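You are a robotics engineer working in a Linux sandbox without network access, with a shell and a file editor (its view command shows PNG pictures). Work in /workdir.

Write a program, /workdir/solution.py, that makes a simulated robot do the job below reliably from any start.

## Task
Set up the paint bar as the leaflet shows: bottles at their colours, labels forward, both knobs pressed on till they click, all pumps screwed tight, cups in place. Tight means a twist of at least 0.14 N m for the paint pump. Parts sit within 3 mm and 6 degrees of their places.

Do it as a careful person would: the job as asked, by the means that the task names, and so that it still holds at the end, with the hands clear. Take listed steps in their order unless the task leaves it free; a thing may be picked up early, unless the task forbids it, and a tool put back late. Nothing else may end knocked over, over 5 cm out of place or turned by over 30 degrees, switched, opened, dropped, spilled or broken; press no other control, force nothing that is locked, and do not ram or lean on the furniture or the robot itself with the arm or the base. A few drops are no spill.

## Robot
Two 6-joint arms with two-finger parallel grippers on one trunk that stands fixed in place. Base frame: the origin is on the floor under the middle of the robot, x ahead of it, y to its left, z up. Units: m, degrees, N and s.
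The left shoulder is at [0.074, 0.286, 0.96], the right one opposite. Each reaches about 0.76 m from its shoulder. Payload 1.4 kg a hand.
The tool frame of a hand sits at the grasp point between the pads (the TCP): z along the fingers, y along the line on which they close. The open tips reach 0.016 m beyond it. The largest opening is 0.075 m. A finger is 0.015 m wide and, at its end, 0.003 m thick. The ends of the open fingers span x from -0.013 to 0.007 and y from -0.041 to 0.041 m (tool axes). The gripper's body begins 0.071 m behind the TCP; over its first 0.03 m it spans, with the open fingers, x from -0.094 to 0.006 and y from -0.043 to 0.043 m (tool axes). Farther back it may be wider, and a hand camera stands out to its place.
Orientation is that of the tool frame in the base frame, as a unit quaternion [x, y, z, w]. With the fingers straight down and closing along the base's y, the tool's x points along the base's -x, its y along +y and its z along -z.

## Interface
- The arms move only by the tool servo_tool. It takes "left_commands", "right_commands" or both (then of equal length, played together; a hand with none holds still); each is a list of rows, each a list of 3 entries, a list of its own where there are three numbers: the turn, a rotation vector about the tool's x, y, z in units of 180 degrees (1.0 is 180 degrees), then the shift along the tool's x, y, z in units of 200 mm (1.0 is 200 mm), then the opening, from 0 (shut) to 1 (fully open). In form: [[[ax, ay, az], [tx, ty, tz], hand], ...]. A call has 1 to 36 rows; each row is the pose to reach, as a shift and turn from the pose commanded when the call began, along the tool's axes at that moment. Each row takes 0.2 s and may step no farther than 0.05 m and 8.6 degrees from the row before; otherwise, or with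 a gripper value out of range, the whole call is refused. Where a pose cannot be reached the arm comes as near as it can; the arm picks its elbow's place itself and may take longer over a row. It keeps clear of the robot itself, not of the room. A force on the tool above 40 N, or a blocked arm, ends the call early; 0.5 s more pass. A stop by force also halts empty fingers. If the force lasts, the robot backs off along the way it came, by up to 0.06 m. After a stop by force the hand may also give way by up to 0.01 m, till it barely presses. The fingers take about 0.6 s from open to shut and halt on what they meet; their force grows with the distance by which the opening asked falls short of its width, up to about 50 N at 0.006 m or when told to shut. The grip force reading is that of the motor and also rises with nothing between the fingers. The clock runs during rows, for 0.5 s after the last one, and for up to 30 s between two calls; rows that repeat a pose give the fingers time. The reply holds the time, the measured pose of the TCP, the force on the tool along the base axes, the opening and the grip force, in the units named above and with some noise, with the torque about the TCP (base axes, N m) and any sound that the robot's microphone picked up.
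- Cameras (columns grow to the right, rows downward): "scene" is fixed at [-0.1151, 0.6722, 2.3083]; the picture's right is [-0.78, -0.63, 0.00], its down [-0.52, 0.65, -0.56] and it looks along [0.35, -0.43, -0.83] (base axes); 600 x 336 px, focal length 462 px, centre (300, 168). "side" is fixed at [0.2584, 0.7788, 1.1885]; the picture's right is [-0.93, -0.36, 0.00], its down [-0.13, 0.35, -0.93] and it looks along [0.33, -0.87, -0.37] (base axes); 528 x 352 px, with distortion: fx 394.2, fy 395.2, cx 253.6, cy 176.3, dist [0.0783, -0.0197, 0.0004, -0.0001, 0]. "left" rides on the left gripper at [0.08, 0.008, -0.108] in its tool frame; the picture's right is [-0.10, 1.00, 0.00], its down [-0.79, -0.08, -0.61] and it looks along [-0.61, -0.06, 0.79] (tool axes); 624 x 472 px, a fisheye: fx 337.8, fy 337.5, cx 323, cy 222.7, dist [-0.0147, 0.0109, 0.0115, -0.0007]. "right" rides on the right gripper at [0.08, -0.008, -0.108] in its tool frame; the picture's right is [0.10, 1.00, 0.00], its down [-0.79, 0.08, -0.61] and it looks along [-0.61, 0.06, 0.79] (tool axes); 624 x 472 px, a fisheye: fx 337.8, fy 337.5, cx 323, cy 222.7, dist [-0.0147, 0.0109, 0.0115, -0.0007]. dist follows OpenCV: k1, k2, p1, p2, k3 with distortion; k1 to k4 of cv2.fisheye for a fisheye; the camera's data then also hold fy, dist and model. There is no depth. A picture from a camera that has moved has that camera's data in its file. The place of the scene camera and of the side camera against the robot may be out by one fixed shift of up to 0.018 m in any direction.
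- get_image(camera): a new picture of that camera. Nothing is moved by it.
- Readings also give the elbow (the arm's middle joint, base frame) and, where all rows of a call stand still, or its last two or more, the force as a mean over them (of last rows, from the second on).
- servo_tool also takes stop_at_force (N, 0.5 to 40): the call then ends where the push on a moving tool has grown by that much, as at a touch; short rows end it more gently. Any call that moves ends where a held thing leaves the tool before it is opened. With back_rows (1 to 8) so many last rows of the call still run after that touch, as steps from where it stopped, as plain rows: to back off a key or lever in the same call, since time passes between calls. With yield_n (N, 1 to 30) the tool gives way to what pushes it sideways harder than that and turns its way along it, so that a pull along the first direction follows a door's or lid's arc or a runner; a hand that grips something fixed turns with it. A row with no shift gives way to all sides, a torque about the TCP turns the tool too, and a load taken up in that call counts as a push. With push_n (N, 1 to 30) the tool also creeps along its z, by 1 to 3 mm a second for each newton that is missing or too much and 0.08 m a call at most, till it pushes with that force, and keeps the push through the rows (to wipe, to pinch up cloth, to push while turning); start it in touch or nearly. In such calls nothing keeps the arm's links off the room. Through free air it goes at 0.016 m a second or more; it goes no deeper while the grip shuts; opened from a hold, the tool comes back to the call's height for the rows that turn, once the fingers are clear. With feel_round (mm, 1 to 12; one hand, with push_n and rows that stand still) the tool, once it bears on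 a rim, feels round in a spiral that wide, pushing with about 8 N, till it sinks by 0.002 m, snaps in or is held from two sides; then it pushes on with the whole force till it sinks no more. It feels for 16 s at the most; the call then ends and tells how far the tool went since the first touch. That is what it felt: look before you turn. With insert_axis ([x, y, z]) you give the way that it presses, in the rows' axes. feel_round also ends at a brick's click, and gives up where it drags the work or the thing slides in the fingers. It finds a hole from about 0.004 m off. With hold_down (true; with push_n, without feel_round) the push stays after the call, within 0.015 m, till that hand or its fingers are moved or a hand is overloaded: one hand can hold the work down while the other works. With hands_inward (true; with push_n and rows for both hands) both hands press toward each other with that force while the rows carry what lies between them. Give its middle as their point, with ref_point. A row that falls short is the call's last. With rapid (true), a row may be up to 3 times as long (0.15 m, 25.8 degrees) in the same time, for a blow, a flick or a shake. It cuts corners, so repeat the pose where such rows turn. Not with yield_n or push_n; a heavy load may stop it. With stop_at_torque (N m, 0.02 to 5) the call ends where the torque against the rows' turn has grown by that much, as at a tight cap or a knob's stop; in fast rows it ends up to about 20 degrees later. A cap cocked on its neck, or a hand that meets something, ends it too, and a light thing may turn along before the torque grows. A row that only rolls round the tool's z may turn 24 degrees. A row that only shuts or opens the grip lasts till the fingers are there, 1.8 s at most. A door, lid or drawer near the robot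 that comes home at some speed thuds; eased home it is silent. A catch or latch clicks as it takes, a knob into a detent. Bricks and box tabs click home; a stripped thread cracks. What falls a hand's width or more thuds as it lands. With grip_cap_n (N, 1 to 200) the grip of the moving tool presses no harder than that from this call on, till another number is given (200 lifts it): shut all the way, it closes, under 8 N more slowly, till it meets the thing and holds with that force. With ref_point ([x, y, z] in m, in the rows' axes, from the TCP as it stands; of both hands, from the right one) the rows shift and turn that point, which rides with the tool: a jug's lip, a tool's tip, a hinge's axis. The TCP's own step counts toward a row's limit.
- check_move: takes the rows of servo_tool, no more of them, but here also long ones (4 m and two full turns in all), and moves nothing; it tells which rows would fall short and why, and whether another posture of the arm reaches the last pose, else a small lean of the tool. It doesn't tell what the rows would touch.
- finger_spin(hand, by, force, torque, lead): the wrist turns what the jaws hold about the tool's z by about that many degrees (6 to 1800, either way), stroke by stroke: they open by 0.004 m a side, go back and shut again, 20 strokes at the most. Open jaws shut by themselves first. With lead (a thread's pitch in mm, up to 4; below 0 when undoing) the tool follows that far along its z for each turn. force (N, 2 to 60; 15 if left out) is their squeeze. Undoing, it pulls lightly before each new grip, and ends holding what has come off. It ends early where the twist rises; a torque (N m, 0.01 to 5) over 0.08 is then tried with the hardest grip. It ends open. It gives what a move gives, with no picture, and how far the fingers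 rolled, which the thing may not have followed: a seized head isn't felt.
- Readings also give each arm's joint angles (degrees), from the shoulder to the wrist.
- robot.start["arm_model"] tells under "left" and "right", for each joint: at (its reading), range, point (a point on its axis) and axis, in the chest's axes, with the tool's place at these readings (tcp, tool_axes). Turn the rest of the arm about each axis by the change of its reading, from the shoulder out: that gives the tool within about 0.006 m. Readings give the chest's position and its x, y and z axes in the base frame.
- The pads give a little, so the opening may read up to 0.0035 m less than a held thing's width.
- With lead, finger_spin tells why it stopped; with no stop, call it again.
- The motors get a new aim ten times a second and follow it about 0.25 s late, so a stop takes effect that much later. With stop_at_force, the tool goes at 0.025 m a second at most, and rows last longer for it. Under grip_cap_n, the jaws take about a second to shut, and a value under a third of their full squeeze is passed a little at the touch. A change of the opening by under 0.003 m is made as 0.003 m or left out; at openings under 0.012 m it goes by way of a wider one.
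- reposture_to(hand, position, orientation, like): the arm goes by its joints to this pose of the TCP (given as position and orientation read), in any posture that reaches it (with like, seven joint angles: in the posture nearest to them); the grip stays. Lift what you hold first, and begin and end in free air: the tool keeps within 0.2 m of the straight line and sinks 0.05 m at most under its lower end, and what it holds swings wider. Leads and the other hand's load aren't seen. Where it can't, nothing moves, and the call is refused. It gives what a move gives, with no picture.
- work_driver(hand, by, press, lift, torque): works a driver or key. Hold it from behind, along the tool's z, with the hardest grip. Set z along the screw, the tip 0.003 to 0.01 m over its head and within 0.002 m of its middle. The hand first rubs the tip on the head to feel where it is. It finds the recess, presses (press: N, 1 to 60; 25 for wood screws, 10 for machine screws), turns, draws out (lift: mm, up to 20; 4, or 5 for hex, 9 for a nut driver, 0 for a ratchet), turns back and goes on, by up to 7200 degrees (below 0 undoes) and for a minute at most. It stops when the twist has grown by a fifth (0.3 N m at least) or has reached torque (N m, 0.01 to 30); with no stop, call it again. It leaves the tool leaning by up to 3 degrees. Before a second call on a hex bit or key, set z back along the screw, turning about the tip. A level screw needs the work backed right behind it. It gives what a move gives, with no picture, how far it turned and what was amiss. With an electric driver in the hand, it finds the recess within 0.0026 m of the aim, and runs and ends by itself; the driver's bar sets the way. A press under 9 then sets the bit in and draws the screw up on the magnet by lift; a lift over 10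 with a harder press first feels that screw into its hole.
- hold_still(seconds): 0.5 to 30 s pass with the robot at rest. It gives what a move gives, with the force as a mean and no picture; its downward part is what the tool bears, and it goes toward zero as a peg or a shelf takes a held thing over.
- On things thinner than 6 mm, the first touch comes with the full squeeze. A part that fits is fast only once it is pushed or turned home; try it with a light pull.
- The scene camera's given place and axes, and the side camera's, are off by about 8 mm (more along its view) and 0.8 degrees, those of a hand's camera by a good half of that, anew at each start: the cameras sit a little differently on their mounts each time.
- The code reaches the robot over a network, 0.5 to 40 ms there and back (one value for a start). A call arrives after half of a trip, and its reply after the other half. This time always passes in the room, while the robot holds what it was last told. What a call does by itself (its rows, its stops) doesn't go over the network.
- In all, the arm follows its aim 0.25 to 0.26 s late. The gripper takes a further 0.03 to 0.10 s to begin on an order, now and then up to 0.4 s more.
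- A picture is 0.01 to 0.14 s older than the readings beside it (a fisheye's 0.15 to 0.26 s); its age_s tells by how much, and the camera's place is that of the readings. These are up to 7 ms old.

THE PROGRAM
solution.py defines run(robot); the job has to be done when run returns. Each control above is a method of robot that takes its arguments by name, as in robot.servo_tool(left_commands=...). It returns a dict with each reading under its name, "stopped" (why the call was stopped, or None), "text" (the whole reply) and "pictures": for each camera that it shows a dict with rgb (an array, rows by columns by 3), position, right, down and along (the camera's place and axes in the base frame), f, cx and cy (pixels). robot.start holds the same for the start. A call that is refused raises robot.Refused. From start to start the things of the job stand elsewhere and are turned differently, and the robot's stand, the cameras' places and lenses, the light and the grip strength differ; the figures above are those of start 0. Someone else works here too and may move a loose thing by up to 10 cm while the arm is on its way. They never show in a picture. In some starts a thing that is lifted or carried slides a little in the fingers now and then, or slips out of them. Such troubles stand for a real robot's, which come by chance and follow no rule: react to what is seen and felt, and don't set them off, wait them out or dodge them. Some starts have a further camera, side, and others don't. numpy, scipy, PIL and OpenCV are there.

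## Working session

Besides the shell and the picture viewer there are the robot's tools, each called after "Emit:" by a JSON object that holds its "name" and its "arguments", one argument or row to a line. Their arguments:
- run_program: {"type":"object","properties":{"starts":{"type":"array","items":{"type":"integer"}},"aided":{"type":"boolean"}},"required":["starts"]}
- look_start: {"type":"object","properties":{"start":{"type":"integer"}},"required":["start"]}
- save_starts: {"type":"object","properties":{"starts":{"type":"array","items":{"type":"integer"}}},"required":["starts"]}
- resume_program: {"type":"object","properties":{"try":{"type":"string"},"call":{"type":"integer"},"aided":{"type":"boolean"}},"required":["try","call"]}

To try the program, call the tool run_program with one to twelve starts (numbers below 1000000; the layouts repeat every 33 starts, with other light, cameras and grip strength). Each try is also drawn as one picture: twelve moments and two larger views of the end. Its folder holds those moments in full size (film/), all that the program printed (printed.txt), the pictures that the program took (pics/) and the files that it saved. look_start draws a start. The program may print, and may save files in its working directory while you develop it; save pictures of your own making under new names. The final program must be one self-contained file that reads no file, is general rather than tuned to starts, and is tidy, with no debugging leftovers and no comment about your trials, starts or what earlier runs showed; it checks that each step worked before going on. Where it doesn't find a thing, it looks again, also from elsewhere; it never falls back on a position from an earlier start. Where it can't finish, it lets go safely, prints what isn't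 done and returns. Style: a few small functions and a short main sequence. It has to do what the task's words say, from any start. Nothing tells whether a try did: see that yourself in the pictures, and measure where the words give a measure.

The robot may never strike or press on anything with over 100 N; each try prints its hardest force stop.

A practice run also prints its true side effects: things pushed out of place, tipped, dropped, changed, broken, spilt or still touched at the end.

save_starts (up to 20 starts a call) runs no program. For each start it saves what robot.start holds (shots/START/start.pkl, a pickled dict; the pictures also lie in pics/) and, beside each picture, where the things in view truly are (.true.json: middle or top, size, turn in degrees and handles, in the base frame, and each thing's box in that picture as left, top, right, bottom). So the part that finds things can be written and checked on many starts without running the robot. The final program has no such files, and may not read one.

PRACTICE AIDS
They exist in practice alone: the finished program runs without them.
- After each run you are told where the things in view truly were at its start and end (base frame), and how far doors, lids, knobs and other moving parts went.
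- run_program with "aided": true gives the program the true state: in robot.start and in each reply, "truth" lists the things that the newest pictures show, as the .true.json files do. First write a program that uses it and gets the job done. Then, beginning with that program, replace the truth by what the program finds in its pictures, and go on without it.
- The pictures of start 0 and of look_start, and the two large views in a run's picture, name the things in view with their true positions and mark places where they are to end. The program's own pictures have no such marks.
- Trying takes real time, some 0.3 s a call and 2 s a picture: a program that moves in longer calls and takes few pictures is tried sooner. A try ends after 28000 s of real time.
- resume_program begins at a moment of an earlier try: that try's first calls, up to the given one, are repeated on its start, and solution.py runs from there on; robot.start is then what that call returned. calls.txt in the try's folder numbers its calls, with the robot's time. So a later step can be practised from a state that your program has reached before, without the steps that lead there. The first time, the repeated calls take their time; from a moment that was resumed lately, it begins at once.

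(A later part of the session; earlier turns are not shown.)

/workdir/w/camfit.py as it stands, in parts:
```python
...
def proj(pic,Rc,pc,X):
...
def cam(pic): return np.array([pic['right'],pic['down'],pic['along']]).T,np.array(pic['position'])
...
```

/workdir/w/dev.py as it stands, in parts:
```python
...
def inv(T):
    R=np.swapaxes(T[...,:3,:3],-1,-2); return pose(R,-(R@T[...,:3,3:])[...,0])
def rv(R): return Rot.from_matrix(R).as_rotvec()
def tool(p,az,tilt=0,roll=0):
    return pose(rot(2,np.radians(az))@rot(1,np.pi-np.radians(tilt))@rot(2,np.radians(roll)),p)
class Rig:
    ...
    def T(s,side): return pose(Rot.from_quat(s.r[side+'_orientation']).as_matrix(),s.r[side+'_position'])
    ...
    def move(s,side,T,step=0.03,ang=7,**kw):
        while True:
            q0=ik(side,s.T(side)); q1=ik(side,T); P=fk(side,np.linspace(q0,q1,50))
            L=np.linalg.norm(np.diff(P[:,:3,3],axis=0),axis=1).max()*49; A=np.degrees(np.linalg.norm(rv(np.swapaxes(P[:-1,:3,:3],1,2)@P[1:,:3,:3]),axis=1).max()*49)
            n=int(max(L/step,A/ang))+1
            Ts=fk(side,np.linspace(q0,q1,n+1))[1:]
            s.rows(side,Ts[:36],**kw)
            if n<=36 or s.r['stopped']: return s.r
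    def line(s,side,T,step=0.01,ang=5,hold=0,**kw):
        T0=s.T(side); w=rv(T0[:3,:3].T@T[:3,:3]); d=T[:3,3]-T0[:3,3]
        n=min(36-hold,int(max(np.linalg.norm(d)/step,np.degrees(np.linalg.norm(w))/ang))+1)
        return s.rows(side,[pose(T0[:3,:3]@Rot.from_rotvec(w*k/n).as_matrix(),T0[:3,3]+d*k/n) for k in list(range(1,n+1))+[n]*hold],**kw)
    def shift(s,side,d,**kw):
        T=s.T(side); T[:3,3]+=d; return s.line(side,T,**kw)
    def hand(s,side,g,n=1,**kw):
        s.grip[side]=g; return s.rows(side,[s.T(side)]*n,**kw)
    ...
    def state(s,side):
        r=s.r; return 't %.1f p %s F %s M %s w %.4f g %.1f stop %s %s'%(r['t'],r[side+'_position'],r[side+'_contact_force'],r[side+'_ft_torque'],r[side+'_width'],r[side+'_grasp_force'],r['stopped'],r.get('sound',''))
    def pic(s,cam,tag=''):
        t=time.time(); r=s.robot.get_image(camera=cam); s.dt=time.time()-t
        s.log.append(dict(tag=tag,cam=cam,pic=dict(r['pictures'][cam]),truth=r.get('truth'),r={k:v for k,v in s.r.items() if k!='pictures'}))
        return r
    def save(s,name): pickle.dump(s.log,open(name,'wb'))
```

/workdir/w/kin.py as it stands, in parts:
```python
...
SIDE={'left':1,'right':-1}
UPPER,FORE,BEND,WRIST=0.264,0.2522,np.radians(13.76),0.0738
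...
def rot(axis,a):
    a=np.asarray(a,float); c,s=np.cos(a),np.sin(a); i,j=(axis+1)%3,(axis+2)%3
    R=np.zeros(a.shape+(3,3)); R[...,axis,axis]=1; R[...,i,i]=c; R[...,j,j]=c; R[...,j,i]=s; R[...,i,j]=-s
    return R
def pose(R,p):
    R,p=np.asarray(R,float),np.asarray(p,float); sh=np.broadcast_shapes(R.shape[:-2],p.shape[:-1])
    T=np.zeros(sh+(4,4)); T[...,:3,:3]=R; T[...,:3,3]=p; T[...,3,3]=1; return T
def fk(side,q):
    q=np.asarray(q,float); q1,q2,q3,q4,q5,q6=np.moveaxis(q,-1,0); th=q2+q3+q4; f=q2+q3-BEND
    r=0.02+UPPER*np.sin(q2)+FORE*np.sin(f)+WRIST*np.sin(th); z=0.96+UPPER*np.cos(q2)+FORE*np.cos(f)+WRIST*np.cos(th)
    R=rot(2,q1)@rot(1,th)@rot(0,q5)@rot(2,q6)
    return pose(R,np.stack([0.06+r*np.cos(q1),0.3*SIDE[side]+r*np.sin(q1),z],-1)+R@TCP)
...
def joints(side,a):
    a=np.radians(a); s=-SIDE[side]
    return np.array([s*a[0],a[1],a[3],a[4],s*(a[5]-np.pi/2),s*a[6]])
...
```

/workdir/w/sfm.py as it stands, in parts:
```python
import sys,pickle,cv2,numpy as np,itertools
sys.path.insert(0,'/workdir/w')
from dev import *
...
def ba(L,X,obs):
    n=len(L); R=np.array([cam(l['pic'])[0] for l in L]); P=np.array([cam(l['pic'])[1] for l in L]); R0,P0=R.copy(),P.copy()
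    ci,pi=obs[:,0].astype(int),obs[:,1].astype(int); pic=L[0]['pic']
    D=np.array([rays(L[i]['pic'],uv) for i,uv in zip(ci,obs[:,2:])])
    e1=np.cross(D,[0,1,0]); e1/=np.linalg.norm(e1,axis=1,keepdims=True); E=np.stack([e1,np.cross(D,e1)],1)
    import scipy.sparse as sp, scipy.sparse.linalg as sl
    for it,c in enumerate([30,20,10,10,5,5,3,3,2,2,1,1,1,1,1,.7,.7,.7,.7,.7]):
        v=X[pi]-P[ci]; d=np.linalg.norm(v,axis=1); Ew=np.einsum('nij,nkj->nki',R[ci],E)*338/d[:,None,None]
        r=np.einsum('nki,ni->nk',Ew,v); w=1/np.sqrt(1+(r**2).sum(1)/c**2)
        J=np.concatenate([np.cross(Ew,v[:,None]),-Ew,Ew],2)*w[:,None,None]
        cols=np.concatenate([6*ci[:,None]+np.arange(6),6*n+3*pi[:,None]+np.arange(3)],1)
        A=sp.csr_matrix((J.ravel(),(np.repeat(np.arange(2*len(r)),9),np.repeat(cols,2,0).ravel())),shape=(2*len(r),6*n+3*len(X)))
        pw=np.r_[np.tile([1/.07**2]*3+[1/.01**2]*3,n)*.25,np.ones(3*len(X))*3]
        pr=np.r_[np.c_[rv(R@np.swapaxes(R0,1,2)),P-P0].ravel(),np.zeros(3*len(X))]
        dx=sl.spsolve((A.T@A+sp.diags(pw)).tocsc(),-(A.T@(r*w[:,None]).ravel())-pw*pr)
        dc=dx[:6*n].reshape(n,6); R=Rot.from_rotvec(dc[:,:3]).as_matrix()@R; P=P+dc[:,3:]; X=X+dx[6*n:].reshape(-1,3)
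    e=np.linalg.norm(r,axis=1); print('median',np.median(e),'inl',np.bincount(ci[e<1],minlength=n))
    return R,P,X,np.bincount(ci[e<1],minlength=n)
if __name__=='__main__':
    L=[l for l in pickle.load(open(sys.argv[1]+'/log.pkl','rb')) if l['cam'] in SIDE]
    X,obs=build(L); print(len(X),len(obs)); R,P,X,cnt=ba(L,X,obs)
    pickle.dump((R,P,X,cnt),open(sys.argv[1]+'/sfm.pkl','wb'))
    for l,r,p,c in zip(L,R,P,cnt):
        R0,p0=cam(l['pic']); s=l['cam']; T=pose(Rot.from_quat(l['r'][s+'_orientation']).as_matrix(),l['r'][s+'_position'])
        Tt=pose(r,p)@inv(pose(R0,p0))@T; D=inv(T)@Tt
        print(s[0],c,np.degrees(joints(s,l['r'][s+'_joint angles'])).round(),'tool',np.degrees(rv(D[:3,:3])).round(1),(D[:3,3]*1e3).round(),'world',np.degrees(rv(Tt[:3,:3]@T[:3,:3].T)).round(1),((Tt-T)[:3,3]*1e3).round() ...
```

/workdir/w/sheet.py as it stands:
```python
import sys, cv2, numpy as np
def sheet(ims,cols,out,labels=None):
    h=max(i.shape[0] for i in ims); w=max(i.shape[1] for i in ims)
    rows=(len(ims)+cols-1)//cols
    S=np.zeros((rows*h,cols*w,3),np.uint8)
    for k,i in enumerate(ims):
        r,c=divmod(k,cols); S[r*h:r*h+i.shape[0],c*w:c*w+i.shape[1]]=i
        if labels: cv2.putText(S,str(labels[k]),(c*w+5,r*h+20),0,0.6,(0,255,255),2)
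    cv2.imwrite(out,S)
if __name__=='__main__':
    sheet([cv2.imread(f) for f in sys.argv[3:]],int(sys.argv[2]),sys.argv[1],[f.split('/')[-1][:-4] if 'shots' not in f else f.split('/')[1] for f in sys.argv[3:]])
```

```bash
cd /workdir; python3 - <<'E'
s=open('w/sfm.py').read()
a=s.index("    for it,c in enumerate"); b=s.index("    e=np.linalg.norm(r,axis=1)")
s=s[:a]+'''    first=np.unique(pi,return_index=True)[1]; An=P0[ci[first]]; U=np.einsum('nij,nj->ni',R[ci[first]],D[first]); rho=np.clip(1/np.linalg.norm(X-An,axis=1),.3,8)
    for it,c in enumerate([30,20,10,10,5,5,3,3,2,2,1,1,1,1,1,.7,.7,.7,.7,.7]):
        b=An[pi]-P[ci]; v=U[pi]+rho[pi,None]*b; d=np.linalg.norm(v,axis=1); Ew=np.einsum('nij,nkj->nki',R[ci],E)*338/d[:,None,None]
        t1=np.cross(U,[.3,.5,.81]); t1/=np.linalg.norm(t1,axis=1,keepdims=True); t2=np.cross(U,t1)
        r=np.einsum('nki,ni->nk',Ew,v); w=1/(1+(r**2).sum(1)/c**2/4)
        J=np.concatenate([np.cross(Ew,v[:,None]),-Ew*rho[pi,None,None],Ew@np.stack([t1[pi],t2[pi],b],2)],2)*w[:,None,None]
        cols=np.concatenate([6*ci[:,None]+np.arange(6),6*n+3*pi[:,None]+np.arange(3)],1)
        A=sp.csr_matrix((J.ravel(),(np.repeat(np.arange(2*len(r)),9),np.repeat(cols,2,0).ravel())),shape=(2*len(r),6*n+3*len(X)))
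        pw=np.r_[np.tile([1/.07**2]*3+[1/.01**2]*3,n)*c*c,np.tile([10,10,.5],len(X))]
        pr=np.r_[np.c_[rv(R@np.swapaxes(R0,1,2)),P-P0].ravel(),np.zeros(3*len(X))]
        H=(A.T@A+sp.diags(pw)).tocsr(); g=-(A.T@(r*w[:,None]).ravel())-pw*pr; m=6*n
        V=sp.bsr_matrix(H[m:,m:],blocksize=(3,3)); V.data=np.linalg.inv(V.data); W=H[:m,m:]; Y=W@V
        dc=np.linalg.solve((H[:m,:m]-Y@W.T).toarray(),g[:m]-Y@g[m:]); dp=(V@(g[m:]-W.T@dc)).reshape(-1,3); dc=dc.reshape(n,6)
        R=Rot.from_rotvec(dc[:,:3]).as_matrix()@R; P=P+dc[:,3:]; U=U+t1*dp[:,:1]+t2*dp[:,1:2]; U/=np.linalg.norm(U,axis=1,keepdims=True); rho=np.clip(rho+dp[:,2],.1,12)
    X=An+U/rho[:,None]
'''+s[b:]
open('w/sfm.py','w').write(s)
E
export OMP_NUM_THREADS=1; time python3 w/sfm.py runs/004_start0
```

```text
2026 12688
median 0.28262289098690796 inl [291 116 177 171  70 122 165 527 442 301 349 437 438 392 377 362 313 278
 348 182 119 464 495 284 366 349 329 440 429 420 453 261 267 404 393]
l 291 [-22.   8. 113.  25.  32.  45.] tool [-0.4  0.3  1.8] [-4.  7. 21.] world [ 0.8 -1.5 -0.9] [ 12. -16. -11.]
l 116 [-24.   1. 144. -28.  29.  84.] tool [0.7 0.4 0.7] [ 4. -2. 24.] world [ 1.  -0.2 -0.2] [ 14. -16. -12.]
l 177 [-60.   4. 140. -22. -21.  81.] tool [-0.1 -0.3  2. ] [12.  1. 27.] world [ 1.3 -1.  -1.2] [ 27.  -4. -12.]
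l 171 [-49.   7. 113.  35. -14.  99.] tool [-0.8  1.4  1.6] [ 1. 13. 20.] world [ 0.8 -1.8 -1.1] [ 16. -13. -12.]
l 70 [-20.  33.  73.  42.  41. 102.] tool [0.1 0.8 2. ] [-1. -2. 19.] world [ 1.  -1.8 -0.8] [  1. -14. -13.]
l 122 [-29.  58.  27.  71.  14. 103.] tool [-0.1  0.7  1.7] [-4.  0. 13.] world [ 0.8 -1.2 -1.2] [  0.  -8. -11.]
l 165 [-57.  49.  48.  72. -34. 105.] tool [0.6 1.6 1.6] [ 0.  6. 18.] world [ 1.9 -1.  -0.9] [ 12.  -3. -14.]
l 527 [-62.  57.  34.  70. -27.  10.] tool [-1.3  0.9  3.7] [ 2. 10. 21.] world [ 3.2 -1.  -2.3] [ 19.   5. -13.]
l 442 [-47.  27.  81.  49. -29. -13.] tool [-0.4 -0.2  2.3] [-7. -8. 16.] world [ 1.5 -0.2 -1.7] [ 12.  -9. -13.]
l 301 [-25.  35.  71.  60.  30. -16.] tool [-1.3 -0.4  2.5] [-10.  -3.  17.] world [ 1.1 -1.9 -1.8] [  9. -14. -12.]
l 349 [-26.  50.  32.  69.  29. -58.] tool [-0.1 -0.4  3.7] [-2.  2. 17.] world [ 0.8 -2.5 -2.6] [  4.  -8. -15.]
l 437 [-27.  14.  97.  39.   7. -68.] tool [0.4 0.2 1.9] [  1. -14.  20.] world [ 0.4 -0.7 -1.8] [ 14. -17. -10.]
l 438 [ -59.   29.   80.   45.  -29. -102.] tool [ 0.1 -0.1  2.2] [-11.  -4.  23.] world [ 1.4 -0.4 -1.7] [ 22.   4. -13.]
l 392 [ -63.   62.   27.   66.  -50. -109.] tool [ 0.5 -0.1  2.2] [-3.  2. 18.] world [ 1.7 -0.3 -1.5] [ 14.   5. -10.]
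l 377 [ -49.    5.  141.  -29.  -24. -100.] tool [ 0.2 -0.2  3.1] [ 5.  1. 25.] world [ 2.6 -1.3 -1.1] [ 19. -13. -11.]
l 362 [-17.   5. 139. -26.  36. -68.] tool [-0.4 -1.   1. ] [ 2. -0. 29.] world [ 1.  -1.   0.6] [ 13. -23. -11.]
l 313 [-13.  48.  46.  70.  49.  36.] tool [-0.6 -0.2  1.1] [-5. -1. 22.] world [ 0.2 -1.2 -0.2] [  2. -20. -10.]
r 278 [ -4.  22.  91.  37. -29. -59.] tool [-1.6  1.7  2.9] [-8.  8. 10.] world [ 0.4  3.3 -1.6] [ 0. 14. -4.]
r 348 [ 17. -16. 140.  10.  -9. -38.] tool [-1.5  2.4  0.8] [-6. -4. 18.] world [-0.8  2.8 -0.4] [15.  8. -7.]
r 182 [  13.  -16.  144.    8.  -23. -108.] tool [-2.4  0.5  2.3] [ 2.  4. 18.] world [-0.7  2.8 -1.7] [  9.   6. -15.]
r 119 [  44.   15.  101.   34.   12. -106.] tool [-1.9  0.2  0.6] [ 9. 15. 16.] world [-1.2  1.1 -1.2] [  8. -14. -17.]
r 464 [ 52.  14. 122.   9.  52. -52.] tool [-0.6  1.5 -2.1] [-4.  1. 22.] world [-2.5  0.9 -0.3] [ 19.  -1. -13.]
r 495 [ 31.  10. 109.  18.  11.  17.] tool [ 1.4  2.1 -1.3] [-3. -5. 15.] world [-2.3  1.7  0.1] [14. -2. -9.]
r 284 [49. 28. 81. 71. 45. 20.] tool [ 1.   1.5 -0.2] [-15.  -2.  19.] world [-1.3  0.6 -1.1] [23. -2. -9.]
r 366 [ 21.  35.  45.  81.   6. -10.] tool [1.2 2.3 0.9] [-5.  7. 15.] world [-1.8  1.4 -1.5] [  6.   9. -14.]
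r 349 [  4.  33.  65.  62. -36.  32.] tool [1.5 1.1 1.1] [-9.  2. 11.] world [-0.9  2.  -0.1] [11.  5. -8.]
r 329 [  2.  49.  40.  78. -36. 100.] tool [ 1.2 -0.6  1.8] [-9.  2. 11.] world [-0.3  2.1 -0.7] [  4.  -1. -14.]
r 440 [  8.   8. 110.  29. -17. 105.] tool [ 0.9 -0.3  1.2] [-7. 12. 13.] world [ 0.3  1.3 -0.8] [17. -3. -7.]
r 429 [54. 23. 95. 42. 49. 97.] tool [ 1.3 -0.7 -1. ] [-16.  -2.  26.] world [-1.6  0.7 -0.6] [ 23. -19.  -6.]
r 420 [55. 52. 43. 83. 50. 81.] tool [ 1.5 -1.  -0.4] [-15.  -3.  25.] world [-1.7 -0.3 -0.8] [ 23. -17.  -4.]
r 453 [ 57.  50.  53.  79.  53. -62.] tool [-1.4  2.4  0.2] [ 1.  3. 23.] world [-1.9 -0.6 -1.9] [ 13. -13. -14.]
r 261 [ 20.  46.  35.  79.  -5. -95.] tool [-2.8  1.2  0.9] [-6. 11. 15.] world [-2.1  2.2 -1.2] [ -8.   4. -17.]
r 267 [-13.  52.  43.  82. -57. -36.] tool [-0.6  1.2  1.4] [-10.   8.  16.] world [0.2 1.9 0.3] [ 8. 19.  2.]
r 404 [-11.  19. 117.   5. -59.  30.] tool [0.7 1.  2.6] [-13.   0.  16.] world [ 0.7  2.8 -0.3] [19.  7. -3.]
r 393 [ 43. -17. 148.  -8.  33.  75.] tool [ 1.5  0.6 -1.6] [-8. -5. 28.] world [-1.7  1.4  0.4] [ 26.  -7. -12.]
real	0m28.524s
user	0m28.936s
sys	0m0.668s
```

```bash
cd /workdir; cat > w/errfit.py <<'E'
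import sys,pickle,numpy as np
sys.path.insert(0,'/workdir/w')
from dev import *
from camfit import cam
from scipy.optimize import least_squares
np.set_printoptions(suppress=True,linewidth=170,precision=2)
def ex(x): return pose(Rot.from_rotvec(x[...,:3]).as_matrix(),x[...,3:])
def axes(side,q):
    q1,q2,q3,q4,q5,q6=q.T; R1=rot(2,q1); b=np.array([0.06,0.3*SIDE[side],0.96]); y=R1[:,:,1]; th=q2+q3+q4
    p2=b+0.02*R1[:,:,0]; p3=p2+UPPER*(R1@rot(1,q2))[:,:,2]; p4=p3+FORE*(R1@rot(1,q2+q3-BEND))[:,:,2]; R4=R1@rot(1,th); p5=p4+WRIST*R4[:,:,2]; T=fk(side,q)
    return np.stack([R1[:,:,2],y,y,y,R4[:,:,0],T[:,:3,2]],1),np.stack([b+0*p2,p2,p3,p4,p5,p5],1),T
def torque(side,q,load=0):
    A,P,T=axes(side,q); tau=np.zeros((len(q),6))
    for j,m,c in [(1,1.4,(P[:,1]+P[:,2])/2),(2,1.0,(P[:,2]+P[:,3])/2),(3,.45,(P[:,3]+P[:,4])/2),(4,.35,P[:,4]),(5,.75,(T@[-.04,0,-.1,1])[:,:3]),(5,load,T[:,:3,3])]:
        tau[:,:j+1]+=(np.cross(c[:,None]-P,[0,0,-9.8*m])*A).sum(2)[:,:j+1]
    return tau
if __name__=='__main__':
  d=sys.argv[1]
  L=[l for l in pickle.load(open(d+'/log.pkl','rb')) if l['cam'] in SIDE]; R,P,X,cnt=pickle.load(open(d+'/sfm.pkl','rb'))
  D={}
  for s in SIDE:
    i=[k for k,l in enumerate(L) if l['cam']==s and cnt[k]>60]; q=np.array([joints(s,L[k]['r'][s+'_joint angles']) for k in i])
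    T=np.array([pose(Rot.from_quat(L[k]['r'][s+'_orientation']).as_matrix(),L[k]['r'][s+'_position']) for k in i]); C=np.array([pose(*cam(L[k]['pic'])) for k in i])
    M=inv(T)@C; print(M.mean(0)[:3].round(4).tolist(),M.std(0).max())
    D[s]=(q,M.mean(0),pose(R[i],P[i]),torque(s,q),np.sign(np.diff(q,axis=0,prepend=q[:1])))
  for use in ['o','og','ogs','ogsb','ogsd','ogsk','ogsc']:
    def res(x,show=False):
        out=[]
        for n,s in enumerate(SIDE):
            q,M,C,tau,dq=D[s]; p=x[7+50*n:57+50*n]
            qq=q+p[:6]+('g' in use)*p[12:18]*tau+('s' in use)*p[18:24]*np.tanh(tau/0.05)+('d' in use)*p[24:30]*dq+('k' in use)*p[36:42]*q+('c' in use)*(p[36:42]*np.sin(q)+p[42:48]*np.cos(q))
            T=fk(s,qq)
            if 'b' in use: B=pose(np.eye(3),[.06,.3*SIDE[s],.92]); T=B@ex(p[30:36])@inv(B)@T
            T=T@ex(p[6:12])@M; C2=C.copy(); C2[:,:3,3]=(C[:,:3,3]-[.5,0,.9])*(1+x[6])+[.5,0,.9]; C2=ex(x[:6])@C2
            e=np.c_[np.degrees(rv(C2[:,:3,:3]@np.swapaxes(T[:,:3,:3],1,2))),(C2-T)[:,:3,3]*1e3]
            if show:
                print(use,s,'rms',e.std(0),'off',np.degrees(p[:6]),'hand',np.degrees(p[6:9]),p[9:12]*1e3)
                for k,a in(('g',12),('s',18),('d',24),('k',36),('c',36),('c',42)):
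                    if k in use: print('     ',k,np.degrees(p[a:a+6]))
            out.append((e*[5,5,5,1,1,1]).ravel())
        return np.concatenate(out+[x*20])
    s=least_squares(res,np.zeros(107)); res(s.x,True); print('gauge',np.degrees(s.x[:3]),s.x[3:7]*1e3)
E
export OMP_NUM_THREADS=1; (python3 w/sfm.py runs/004_start13 | head -3) & (python3 w/sfm.py runs/004_start2 | head -3); wait; python3 w/errfit.py runs/004_start0
```

```text
1431 7811
median 0.25062181886701945 inl [185 179   5  85 137 215  86 142 213 154  88 106 169 245 219 385 342 323
 401 347 381 301 107  50 225 399 315 261 512 412 214]
1610 9035
median 0.26294118385298915 inl [175 315 354 376 259 336  69 249 286 473 367 140 191 125 410 165 459 174
  57 230 348 323 296 234 290 384 360 206  52  92 100 213]
[[-0.0973, -0.7869, -0.6093, 0.0796], [0.9953, -0.0769, -0.0596, 0.008], [0.0, -0.6123, 0.7907, -0.1091]] 0.0011135440719084167
[[0.0971, -0.787, -0.6093, 0.08], [0.9953, 0.0772, 0.059, -0.0084], [0.0007, -0.6122, 0.7907, -0.108]] 0.001257634936667867
o left rms [0.5  0.62 0.62 2.71 3.05 2.36] off [-0.64 -0.3   0.34  1.18 -0.33  0.97] hand [-0.06  0.21  0.97] [ 9.62 -1.27 -4.47]
o right rms [0.53 0.49 0.5  1.86 2.17 1.66] off [-0.73  0.27  0.13  2.45 -0.03  0.51] hand [-0.26  0.36  0.5 ] [ 1.81  4.45 -9.33]
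gauge [ 0.58  1.1  -0.6 ] [-31.09  22.33   9.8   89.7 ]
og left rms [0.48 0.57 0.58 2.65 3.01 1.77] off [-0.58 -1.93  2.31  1.3  -0.24  0.87] hand [0.02 0.2  0.87] [ 9.54 -1.49 -3.37]
      g [ 0.    0.13 -0.38  1.07  1.91  3.48]
og right rms [0.45 0.37 0.44 1.49 2.19 1.62] off [-0.54 -0.17  0.82  2.57 -0.22  0.56] hand [-0.23  0.37  0.55] [ 1.79  4.23 -8.15]
      g [ 0.    0.05 -0.23  1.45  0.93  6.49]
gauge [ 0.67  1.54 -0.45] [-39.9   23.96  14.12  87.89]
ogs left rms [0.48 0.56 0.58 2.65 3.   1.81] off [-0.59 -0.99  1.24  0.67 -0.22  0.86] hand [0.01 0.2  0.87] [ 9.52 -1.47 -3.24]
      g [ 0.    0.13 -0.41  1.04  1.27  0.13]
      s [ 0.   -0.99  1.24  0.67  0.15  0.34]
ogs right rms [0.46 0.35 0.42 1.5  2.19 1.6 ] off [-0.52 -0.14  0.58  2.74 -0.21  0.58] hand [-0.22  0.36  0.57] [ 1.75  4.19 -7.94]
      g [-0.    0.06 -0.31  1.63  0.83 -0.19]
      s [ 0.   -0.14  0.58 -0.19  0.03  0.82]
gauge [ 0.66  1.54 -0.46] [-40.13  23.82  14.22  87.42]
ogsb left rms [0.48 0.51 0.57 2.54 3.1  1.56] off [-0.12  0.14  2.04  0.4  -0.3   0.84] hand [-0.01  0.21  0.85] [10.1  -1.43 -0.97]
      g [ 0.    0.07 -0.66  0.6   2.28  0.2 ]
      s [-0.    0.14  2.04  0.4   0.22  0.54]
ogsb right rms [0.46 0.35 0.41 1.45 2.21 1.64] off [ 0.03 -0.14  0.45  2.97 -0.17  0.62] hand [-0.21  0.36  0.61] [ 2.14  4.26 -9.07]
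      g [-0.    0.07 -0.3   1.76  0.95 -0.18]
      s [-0.   -0.14  0.45 -0.27  0.04  0.81]
gauge [0.42 0.98 0.01] [-20.65  12.65   7.14  91.51]
ogsd left rms [0.41 0.43 0.44 2.48 2.67 1.65] off [-0.78 -0.69  1.5   0.5  -0.16  0.77] hand [0.06 0.13 0.77] [ 9.29 -1.47 -4.36]
      g [ 0.    0.11 -0.48  0.56 -1.44  0.27]
      s [-0.   -0.69  1.5   0.49  0.57  0.12]
      d [-0.18 -0.4  -0.44 -0.35 -0.47 -0.48]
ogsd right rms [0.28 0.3  0.33 1.17 1.42 1.05] off [-0.55  0.09  1.24  2.72  0.1   0.61] hand [-0.31  0.23  0.6 ] [  1.51   4.43 -10.77]
      g [ 0.    0.02 -0.48  0.59 -1.3  -0.1 ]
      s [0.   0.09 1.24 0.16 0.32 0.6 ]
      d [-0.35 -0.19 -0.4  -0.32 -0.61 -0.43]
gauge [ 0.36  1.53 -0.56] [-40.3   18.22  13.05  87.17]
ogsk left rms [0.46 0.5  0.45 2.51 3.12 1.67] off [-0.43 -2.3   2.95  2.38 -0.21  0.85] hand [0.01 0.1  0.85] [ 9.35 -1.55 -4.07]
      g [-0.    0.49 -0.75 -1.72 -2.22  0.12]
      s [ 0.   -2.3   2.95  2.38 -0.24 -0.26]
      k [ 0.28 -2.72 -0.71 -2.18 -1.96 -0.23]
ogsk right rms [0.46 0.33 0.41 1.49 2.18 1.59] off [-0.33 -0.59  0.88  3.4  -0.18  0.61] hand [-0.23  0.33  0.6 ] [ 1.9   4.31 -9.59]
      g [ 0.    0.2  -0.36  1.5  -0.43 -0.11]
      s [-0.   -0.59  0.88 -0.27 -0.01  0.59]
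      k [-0.05 -1.04 -0.23 -0.4  -0.59 -0.09]
gauge [ 0.65  1.57 -0.37] [-42.33  24.09  16.44  89.91]
ogsc left rms [0.4  0.48 0.41 2.51 3.15 1.5 ] off [ 0.15 -1.96  3.16  1.9   0.23  0.74] hand [0.   0.09 0.74] [ 9.82 -1.67 -4.64]
      g [ 0.    0.44 -1.25 -0.88 -1.96  0.08]
      s [-0.   -1.96  3.16  1.9  -0.38 -0.3 ]
      c [ 0.92 -2.65  1.57 -2.01 -2.26 -0.41]
      c [-0.34 -0.44  0.71  0.15 -0.43  0.52]
ogsc right rms [0.37 0.3  0.4  1.45 2.08 1.42] off [-2.15 -1.44  0.85  2.64 -0.4   0.77] hand [-0.22  0.37  0.76] [  2.6    4.28 -10.73]
      g [-0.    0.12 -0.19  0.7  -0.08 -0.16]
      s [ 0.   -1.44  0.85 -0.14 -0.05  0.54]
      c [ 0.82  0.18 -1.29 -0.18 -0.63 -0.18]
      c [ 1.82  2.21  0.48  1.34  0.28 -0.64]
gauge [ 0.62  1.72 -0.4 ] [-45.32  24.12  16.68  94.29]
```

```bash
cd /workdir; cat > solution.py <<'E'
import sys,os,time
def run(robot):
    sys.path.insert(0,'/workdir/w')
    from dev import Rig,tool,ik,fk,np,pose,rot,SIDE
    g=Rig(robot)
    base=[t for t in robot.start['truth'] if 'base' in t['name']][0]
    B=pose(rot(2,np.radians(base['yaw'])),base['centre'][:2]+[0.74])
    p=(B@[0.14,0.035,0.075,1])[:3]
    s='right'
    g.move(s,tool(p+[-0.07,0,0.14],10,35)); 
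    g.line(s,tool(p+[-0.06,0,0.02],10,35)); g.pic(s)
    g.line(s,tool(p+[0.005,0,0.0],10,35)); g.pic(s)
    g.hand(s,0,grip_cap_n=15); print(g.state(s)); g.pic(s)
    for k in range(4):
        g.shift(s,[-0.04,0.015,0]); print(g.state(s))
    g.hand(s,0,n=4); print(g.r['text'])
    g.hand(s,1); g.shift(s,[-0.03,0,0.14]); g.pic(s); g.pic('scene')
    # look at each gripper with the other camera
    g.move('left',tool([0.33,0.10,1.1],-90,80,0))
    g.move('right',tool([0.33,-0.20,1.1],0,50,0))
    for o in (1,0.5,0.25,0):
        g.hand('right',o); g.pic('left'); g.pic('right'); print(g.state('right'))
    for o in (1,0):
        g.hand('right',o)
        for T in (tool([0.33,-0.13,1.02],0,10,0),tool([0.36,-0.13,1.02],0,30,90),tool([0.36,-0.10,1.06],0,40,-90),tool([0.33,-0.12,1.06],80,80,0)):
            g.move('right',T); g.pic('left'); g.pic('right')
    g.save('log.pkl')
E
```

```text
(no output)
```

Emit:
{"name": "run_program", "arguments": {
  "starts": [0],
  "aided": true
}}

```text
start 0: the program ran to its end; ended at 77 s after 56 calls; force stops 0; side effects: none; picture: runs/005_start0/film.png
truly, at the start (base frame, m): paint bar base middle [0.553, -0.079, 0.816], turned -95.0 degrees; white paint bottle middle [0.726, 0.201, 0.808], turned -83.0 degrees; portion cup middle [0.46, 0.313, 0.762], turned -90.0 degrees; yellow paint bottle middle [0.535, 0.225, 0.814], turned -94.0 degrees; portion cup middle [0.457, 0.204, 0.762], turned 136.0 degrees; red paint bottle middle [0.717, 0.285, 0.808], turned -167.0 degrees; portion cup middle [0.39, 0.313, 0.762], turned -90.0 degrees; blue paint bottle middle [0.535, 0.313, 0.814], turned -96.0 degrees; portion cup middle [0.372, 0.199, 0.762], turned 154.0 degrees; neck plate middle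 [0.511, -0.309, 0.758], turned 2.0 degrees; cup rail middle [0.51, 0.137, 0.754], turned 0.0 degrees; paint pump middle [0.424, -0.411, 0.761], turned -14.0 degrees; paint pump middle [0.486, -0.473, 0.823], turned 2.0 degrees; paint pump middle [0.591, -0.43, 0.761], turned -67.0 degrees; paint pump middle [0.727, -0.374, 0.755], turned -25.0 degrees; post knob middle [0.463, -0.357, 0.755], turned 37.0 degrees
truly, at the end (base frame, m): paint bar base middle [0.468, -0.066, 0.816], turned -114.0 degrees; white paint bottle middle [0.726, 0.201, 0.808], turned -83.0 degrees; portion cup middle [0.461, 0.317, 0.762], turned -90.0 degrees; yellow paint bottle middle [0.535, 0.228, 0.814], turned -94.0 degrees; portion cup middle [0.457, 0.208, 0.762], turned 136.0 degrees; red paint bottle middle [0.717, 0.285, 0.808], turned -167.0 degrees; portion cup middle [0.391, 0.317, 0.762], turned -90.0 degrees; blue paint bottle middle [0.536, 0.316, 0.814], turned -96.0 degrees; portion cup middle [0.372, 0.203, 0.762], turned 154.0 degrees; neck plate middle [0.511, -0.309, 0.758], turned 2.0 degrees; cup rail middle [0.51, 0.14, 0.754], turned 0.0 degrees; paint pump middle [0.424, -0.411, 0.761], turned -14.0 degrees; paint pump middle [0.486, -0.473, 0.823], turned 2.0 degrees; paint pump middle [0.591, -0.43, 0.761], turned -67.0 degrees; paint pump middle [0.727, -0.374, 0.755], turned -25.0 degrees; post knob middle [0.463, -0.357, 0.755], turned 37.0 degrees
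t 12.3 p [0.5774, -0.2214, 0.8134] F [-2.4, 1.5, 0.3] M [-0.62, -0.31, 0.07] w 0.0413 g 11.1 stop None 
t 13.9 p [0.5552, -0.2208, 0.8138] F [3.8, -0.6, 1.2] M [-0.38, 0.06, 0.01] w 0.0409 g 10.0 stop None 
t 15.4 p [0.5059, -0.2107, 0.8084] F [2.1, -2.0, 0.9] M [-0.24, 0.07, -0.01] w 0.0408 g 9.3 stop None 
t 17.1 p [0.4585, -0.1975, 0.8057] F [2.5, -0.6, -0.3] M [-0.36, -0.2, -0.01] w 0.0406 g 14.4 stop None 
t 18.6 p [0.4153, -0.1926, 0.8044] F [1.0, -3.8, 1.4] M [0.07, 0.11, -0.18] w 0.0398 g 11.2 stop None 
t: 20.0
left_position: [0.2718, 0.0352, 1.0011]
left_orientation: [0.002, 1.0, -0.002, 0.004]
left_contact_force: [-0.2, 0.0, 0.6]
left_mean force: [0.11, -0.17, -0.14]
left_ft_torque: [0.0, 0.02, 0.0]
left_width: 0.075
left_grasp_force: 0.0
left_joint angles: [46.1, 21.5, 0.0, 74.0, 84.0, 90.3, 46.0]
left_elbow: [0.141, 0.2161, 1.2058]
right_position: [0.4152, -0.1926, 0.8044]
right_orientation: [-0.066, 0.958, -0.022, 0.279]
right_contact_force: [0.9, -5.7, -1.1]
right_mean force: [1.17, -5.08, 0.27]
right_ft_torque: [0.11, 0.08, -0.15]
right_width: 0.0398
right_grasp_force: 10.6
right_joint angles: [20.6, 19.2, 0.0, 129.4, 0.8, 101.1, 9.6]
right_elbow: [0.1599, -0.2621, 1.2091]
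right joints allow a turn about the tool's z of: [110.0, -130.0]
chest position: [0.0, -0.0001, 0.9601]
chest axes: [[1.0, 0.0, 0.0], [0.0, 1.0, 0.0001], [0.0, -0.0001, 1.0]]
t 31.6 p [0.3302, -0.1969, 1.1009] F [0.2, 1.2, -1.2] M [0.01, 0.01, 0.01] w 0.0748 g 0.1 stop None 
t 34.6 p [0.3299, -0.1981, 1.1013] F [-0.5, 1.2, -0.1] M [0.02, -0.02, -0.04] w 0.0388 g 0.1 stop None 
t 37.1 p [0.3298, -0.198, 1.1016] F [0.0, -0.1, 0.1] M [0.02, 0.02, 0.0] w 0.0178 g 0.3 stop None 
t 38.7 p [0.3298, -0.1973, 1.1014] F [0.4, 0.2, 0.2] M [0.01, -0.01, -0.01] w 0.0000 g 0.1 stop None
```

```bash
cd /workdir; python3 - <<'E'
import sys; sys.path.insert(0,'w')
from sheet import *; import pickle
L=pickle.load(open('runs/005_start0/log.pkl','rb'))
idx=[1,2,5,11,13,15,17,19,21,23,25,27]
sheet([L[i]['pic']['rgb'][::-1,::-1,::-1][130:,60:560].copy() for i in idx],4,'w/a.png',idx)
E
```

```text
(no output)
```

View /workdir/w/a.png

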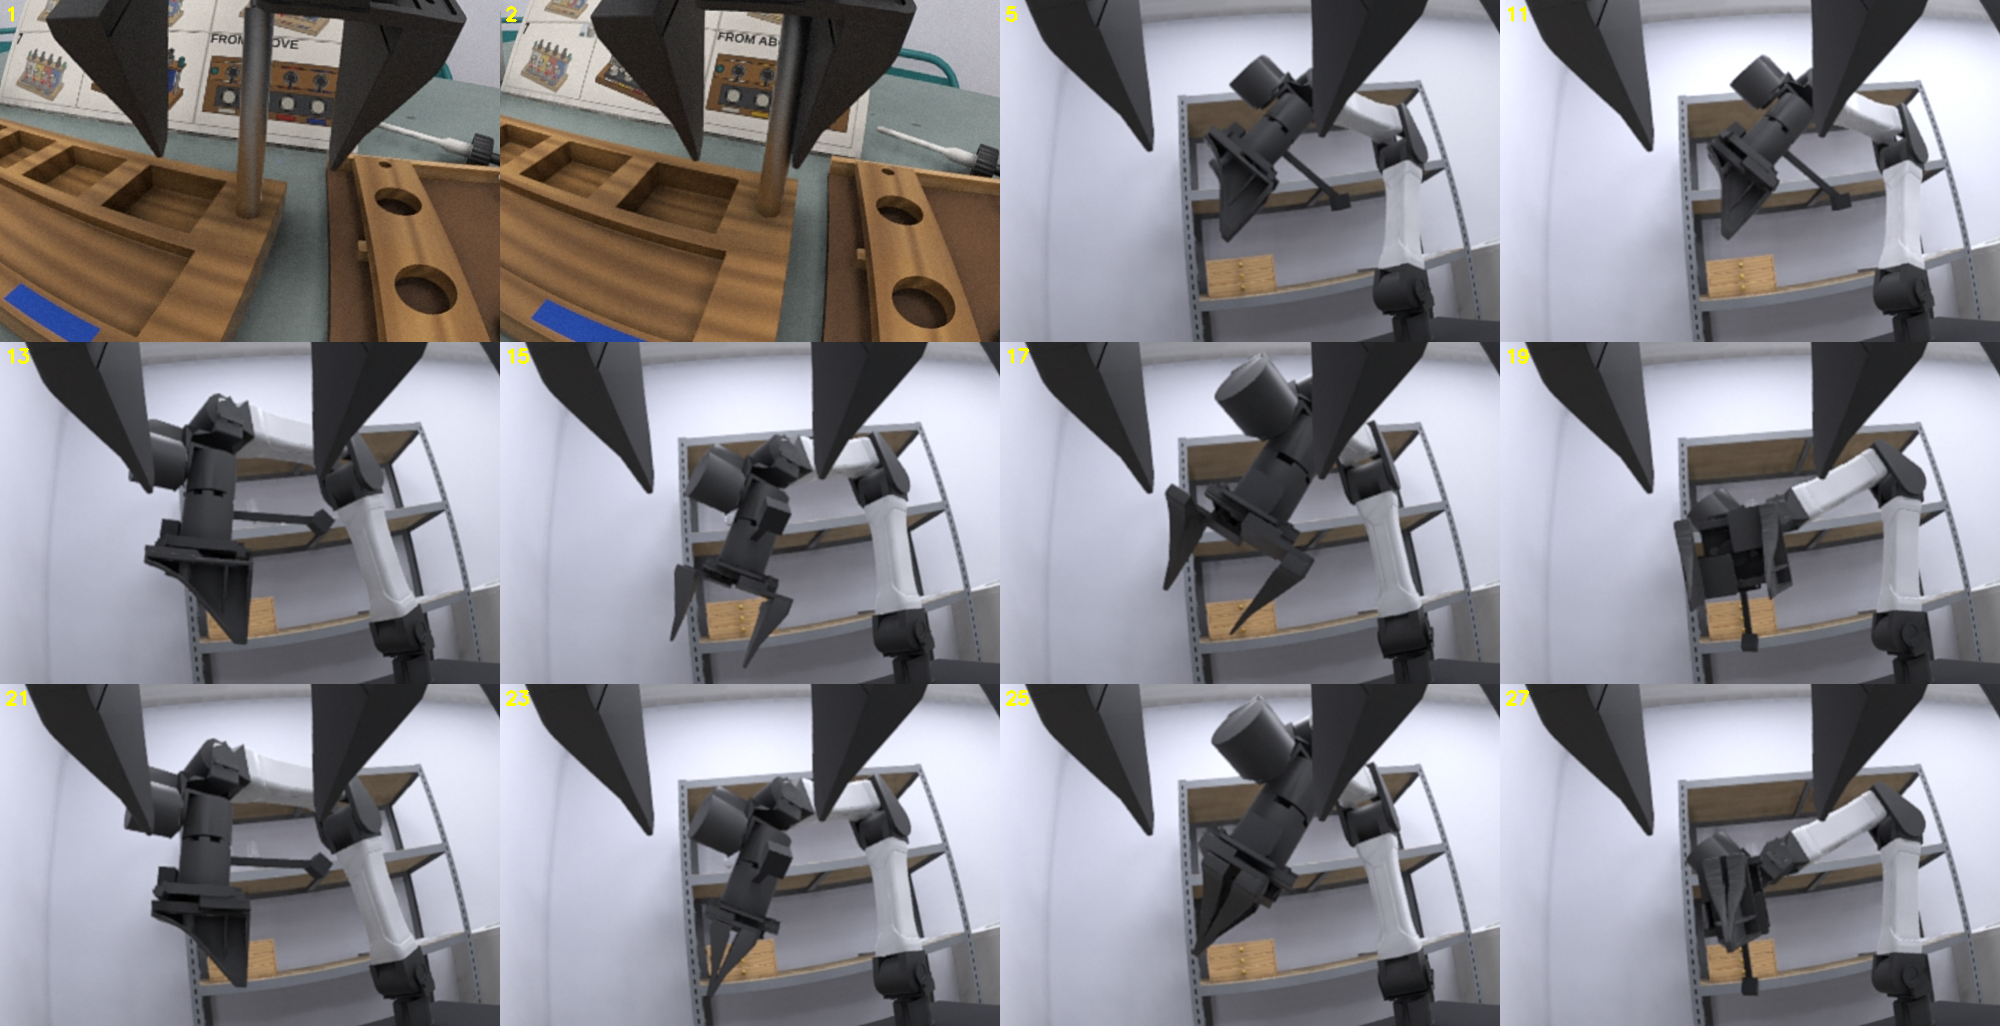

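```bash
cd /workdir; cat > w/gview.py <<'E'
import sys; sys.path.insert(0,'w')
from sheet import *; import pickle
from dev import *; from camfit import proj,cam
L=pickle.load(open('runs/005_start0/log.pkl','rb'))
def plane(l,a,b,off,ra,rb,px=0.0004):
    T=pose(Rot.from_quat(l['r']['right_orientation']).as_matrix(),l['r']['right_position'])
    u,v=np.meshgrid(np.arange(*ra,px),np.arange(*rb,px)); X=np.zeros(u.shape+(3,))+off; X[...,a]=u; X[...,b]=v
    uv=proj(l['pic'],*cam(l['pic']),X@T[:3,:3].T+T[:3,3]).astype(np.float32)
    im=cv2.remap(l['pic']['rgb'][...,::-1].copy(),uv[...,0],uv[...,1],cv2.INTER_CUBIC); im=(255*(im/255.)**0.55).astype(np.uint8)
    for k in np.arange(-0.3,0.3,0.02):
        x=int((k-ra[0])/px); y=int((k-rb[0])/px)
        for kk in np.arange(-0.3,0.3,0.02): cv2.circle(im,(x,int((kk-rb[0])/px)),1,(0,0,255),-1)
        cv2.putText(im,'%d'%round(k*1e3),(x-10,12),0,0.35,(255,0,0)); cv2.putText(im,'%d'%round(k*1e3),(0,y+3),0,0.35,(255,0,0))
    print((inv(T)@np.r_[l['pic']['position'],1]).round(3))
    return im
sheet([plane(L[21],0,2,[0,0,0],(-.15,.12),(-.28,.04)),plane(L[17],1,2,[-0.02,0,0],(-.12,.12),(-.28,.04)),plane(L[25],1,2,[-0.02,0,0],(-.12,.12),(-.28,.04))],3,'w/a.png')
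E
python3 w/gview.py
```

```text
[-0.015  0.352 -0.016  1.   ]
[-0.323  0.031  0.001  1.   ]
[-0.324  0.035 -0.002  1.   ]
```

View /workdir/w/a.png

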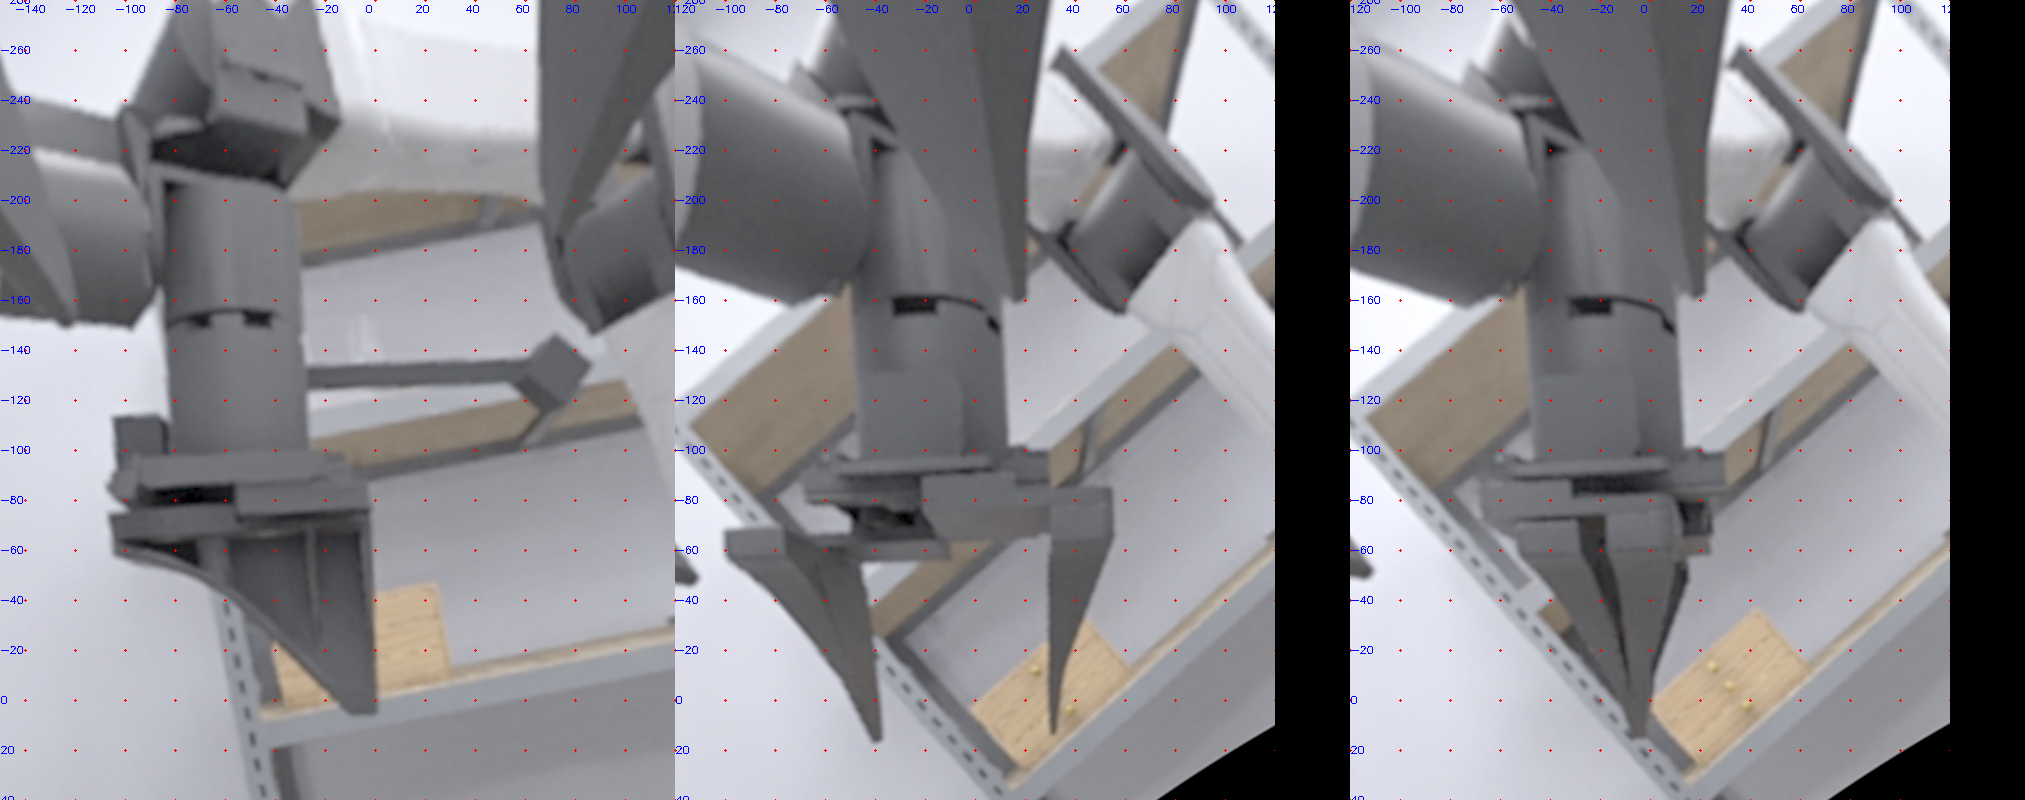

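```bash
cd /workdir; cat > w/ortho.py <<'E'
import sys; sys.path.insert(0,'/workdir/w')
from sheet import *; import pickle
from dev import *; from camfit import proj,cam
def load(d='runs/004_start0',g=([0.36,1.53,-0.56],[-40.3,18.22,13.05],0.08717)):
    L=[l for l in pickle.load(open(d+'/log.pkl','rb')) if l['cam'] in SIDE]; R,P,X,cnt=pickle.load(open(d+'/sfm.pkl','rb'))
    G=pose(Rot.from_rotvec(np.radians(g[0])).as_matrix(),np.array(g[1])/1e3); c=np.array([.5,0,.9])
    return L,G@pose(R,(P-c)*(1+g[2])+c),((X-c)*(1+g[2])+c)@G[:3,:3].T+G[:3,3]
def plane(pic,C,T,ra,rb,px=0.0004,grid=0.01,gamma=0.8):
    u,v=np.meshgrid(np.arange(*ra,px),np.arange(rb[1],rb[0],-px)); X=np.stack([u,v,0*u],-1)
    uv=proj(pic,C[:3,:3],C[:3,3],X@T[:3,:3].T+T[:3,3]).astype(np.float32)
    im=cv2.remap(pic['rgb'][...,::-1].copy(),uv[...,0],uv[...,1],cv2.INTER_CUBIC); im=(255*(im/255.)**gamma).astype(np.uint8)
    for i in range(-100,100):
        k=i*grid; x=int(round((k-ra[0])/px)); y=int(round((rb[1]-k)/px))
        if 0<=x<im.shape[1]:
            for j in range(-100,100):
                yy=int(round((rb[1]-j*grid)/px))
                if 0<=yy<im.shape[0]: im[yy:yy+2,x:x+2]=(0,255,0)
        if i%2==0: cv2.putText(im,'%d'%round(k*1e3),(x-10,12),0,0.4,(255,0,0)); cv2.putText(im,'%d'%round(k*1e3),(0,y+3),0,0.4,(255,0,0))
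    return im
if __name__=='__main__':
    L,C,X=load(); B=pose(rot(2,np.radians(-95)),[0.553,-0.079,0.74]); Y=(X-B[:3,3])@B[:3,:3]
    m=(abs(Y[:,0])<.16)&(abs(Y[:,1])<.07); print(np.sort(Y[m,2]*1e3).round()[::5])
    B[2,3]+=0.02
    sheet([plane(L[i]['pic'],C[i],B,(-.18,.18),(-.09,.09)) for i in (6,26,20,31)],2,'w/a.png')
E
python3 w/ortho.py
```

```text
[-37.   5.   7.   7.   8.   8.  12.  12.  13.  15.  16.  17.  17.  17.
  18.  18.  19.  19.  19.  20.  20.  21.  21.  21.  21.  21.  22.  22.
  22.  22.  22.  22.  22.  22.  23.  23.  23.  23.  23.  23.  23.  23.
  23.  23.  23.  23.  23.  23.  23.  24.  24.  24.  24.  24.  24.  24.
  24.  24.  24.  24.  25.  25.  25.  25.  25.  25.  26.  26.  26.  26.
  27.  27.  28.  29.  31.  53.]
```

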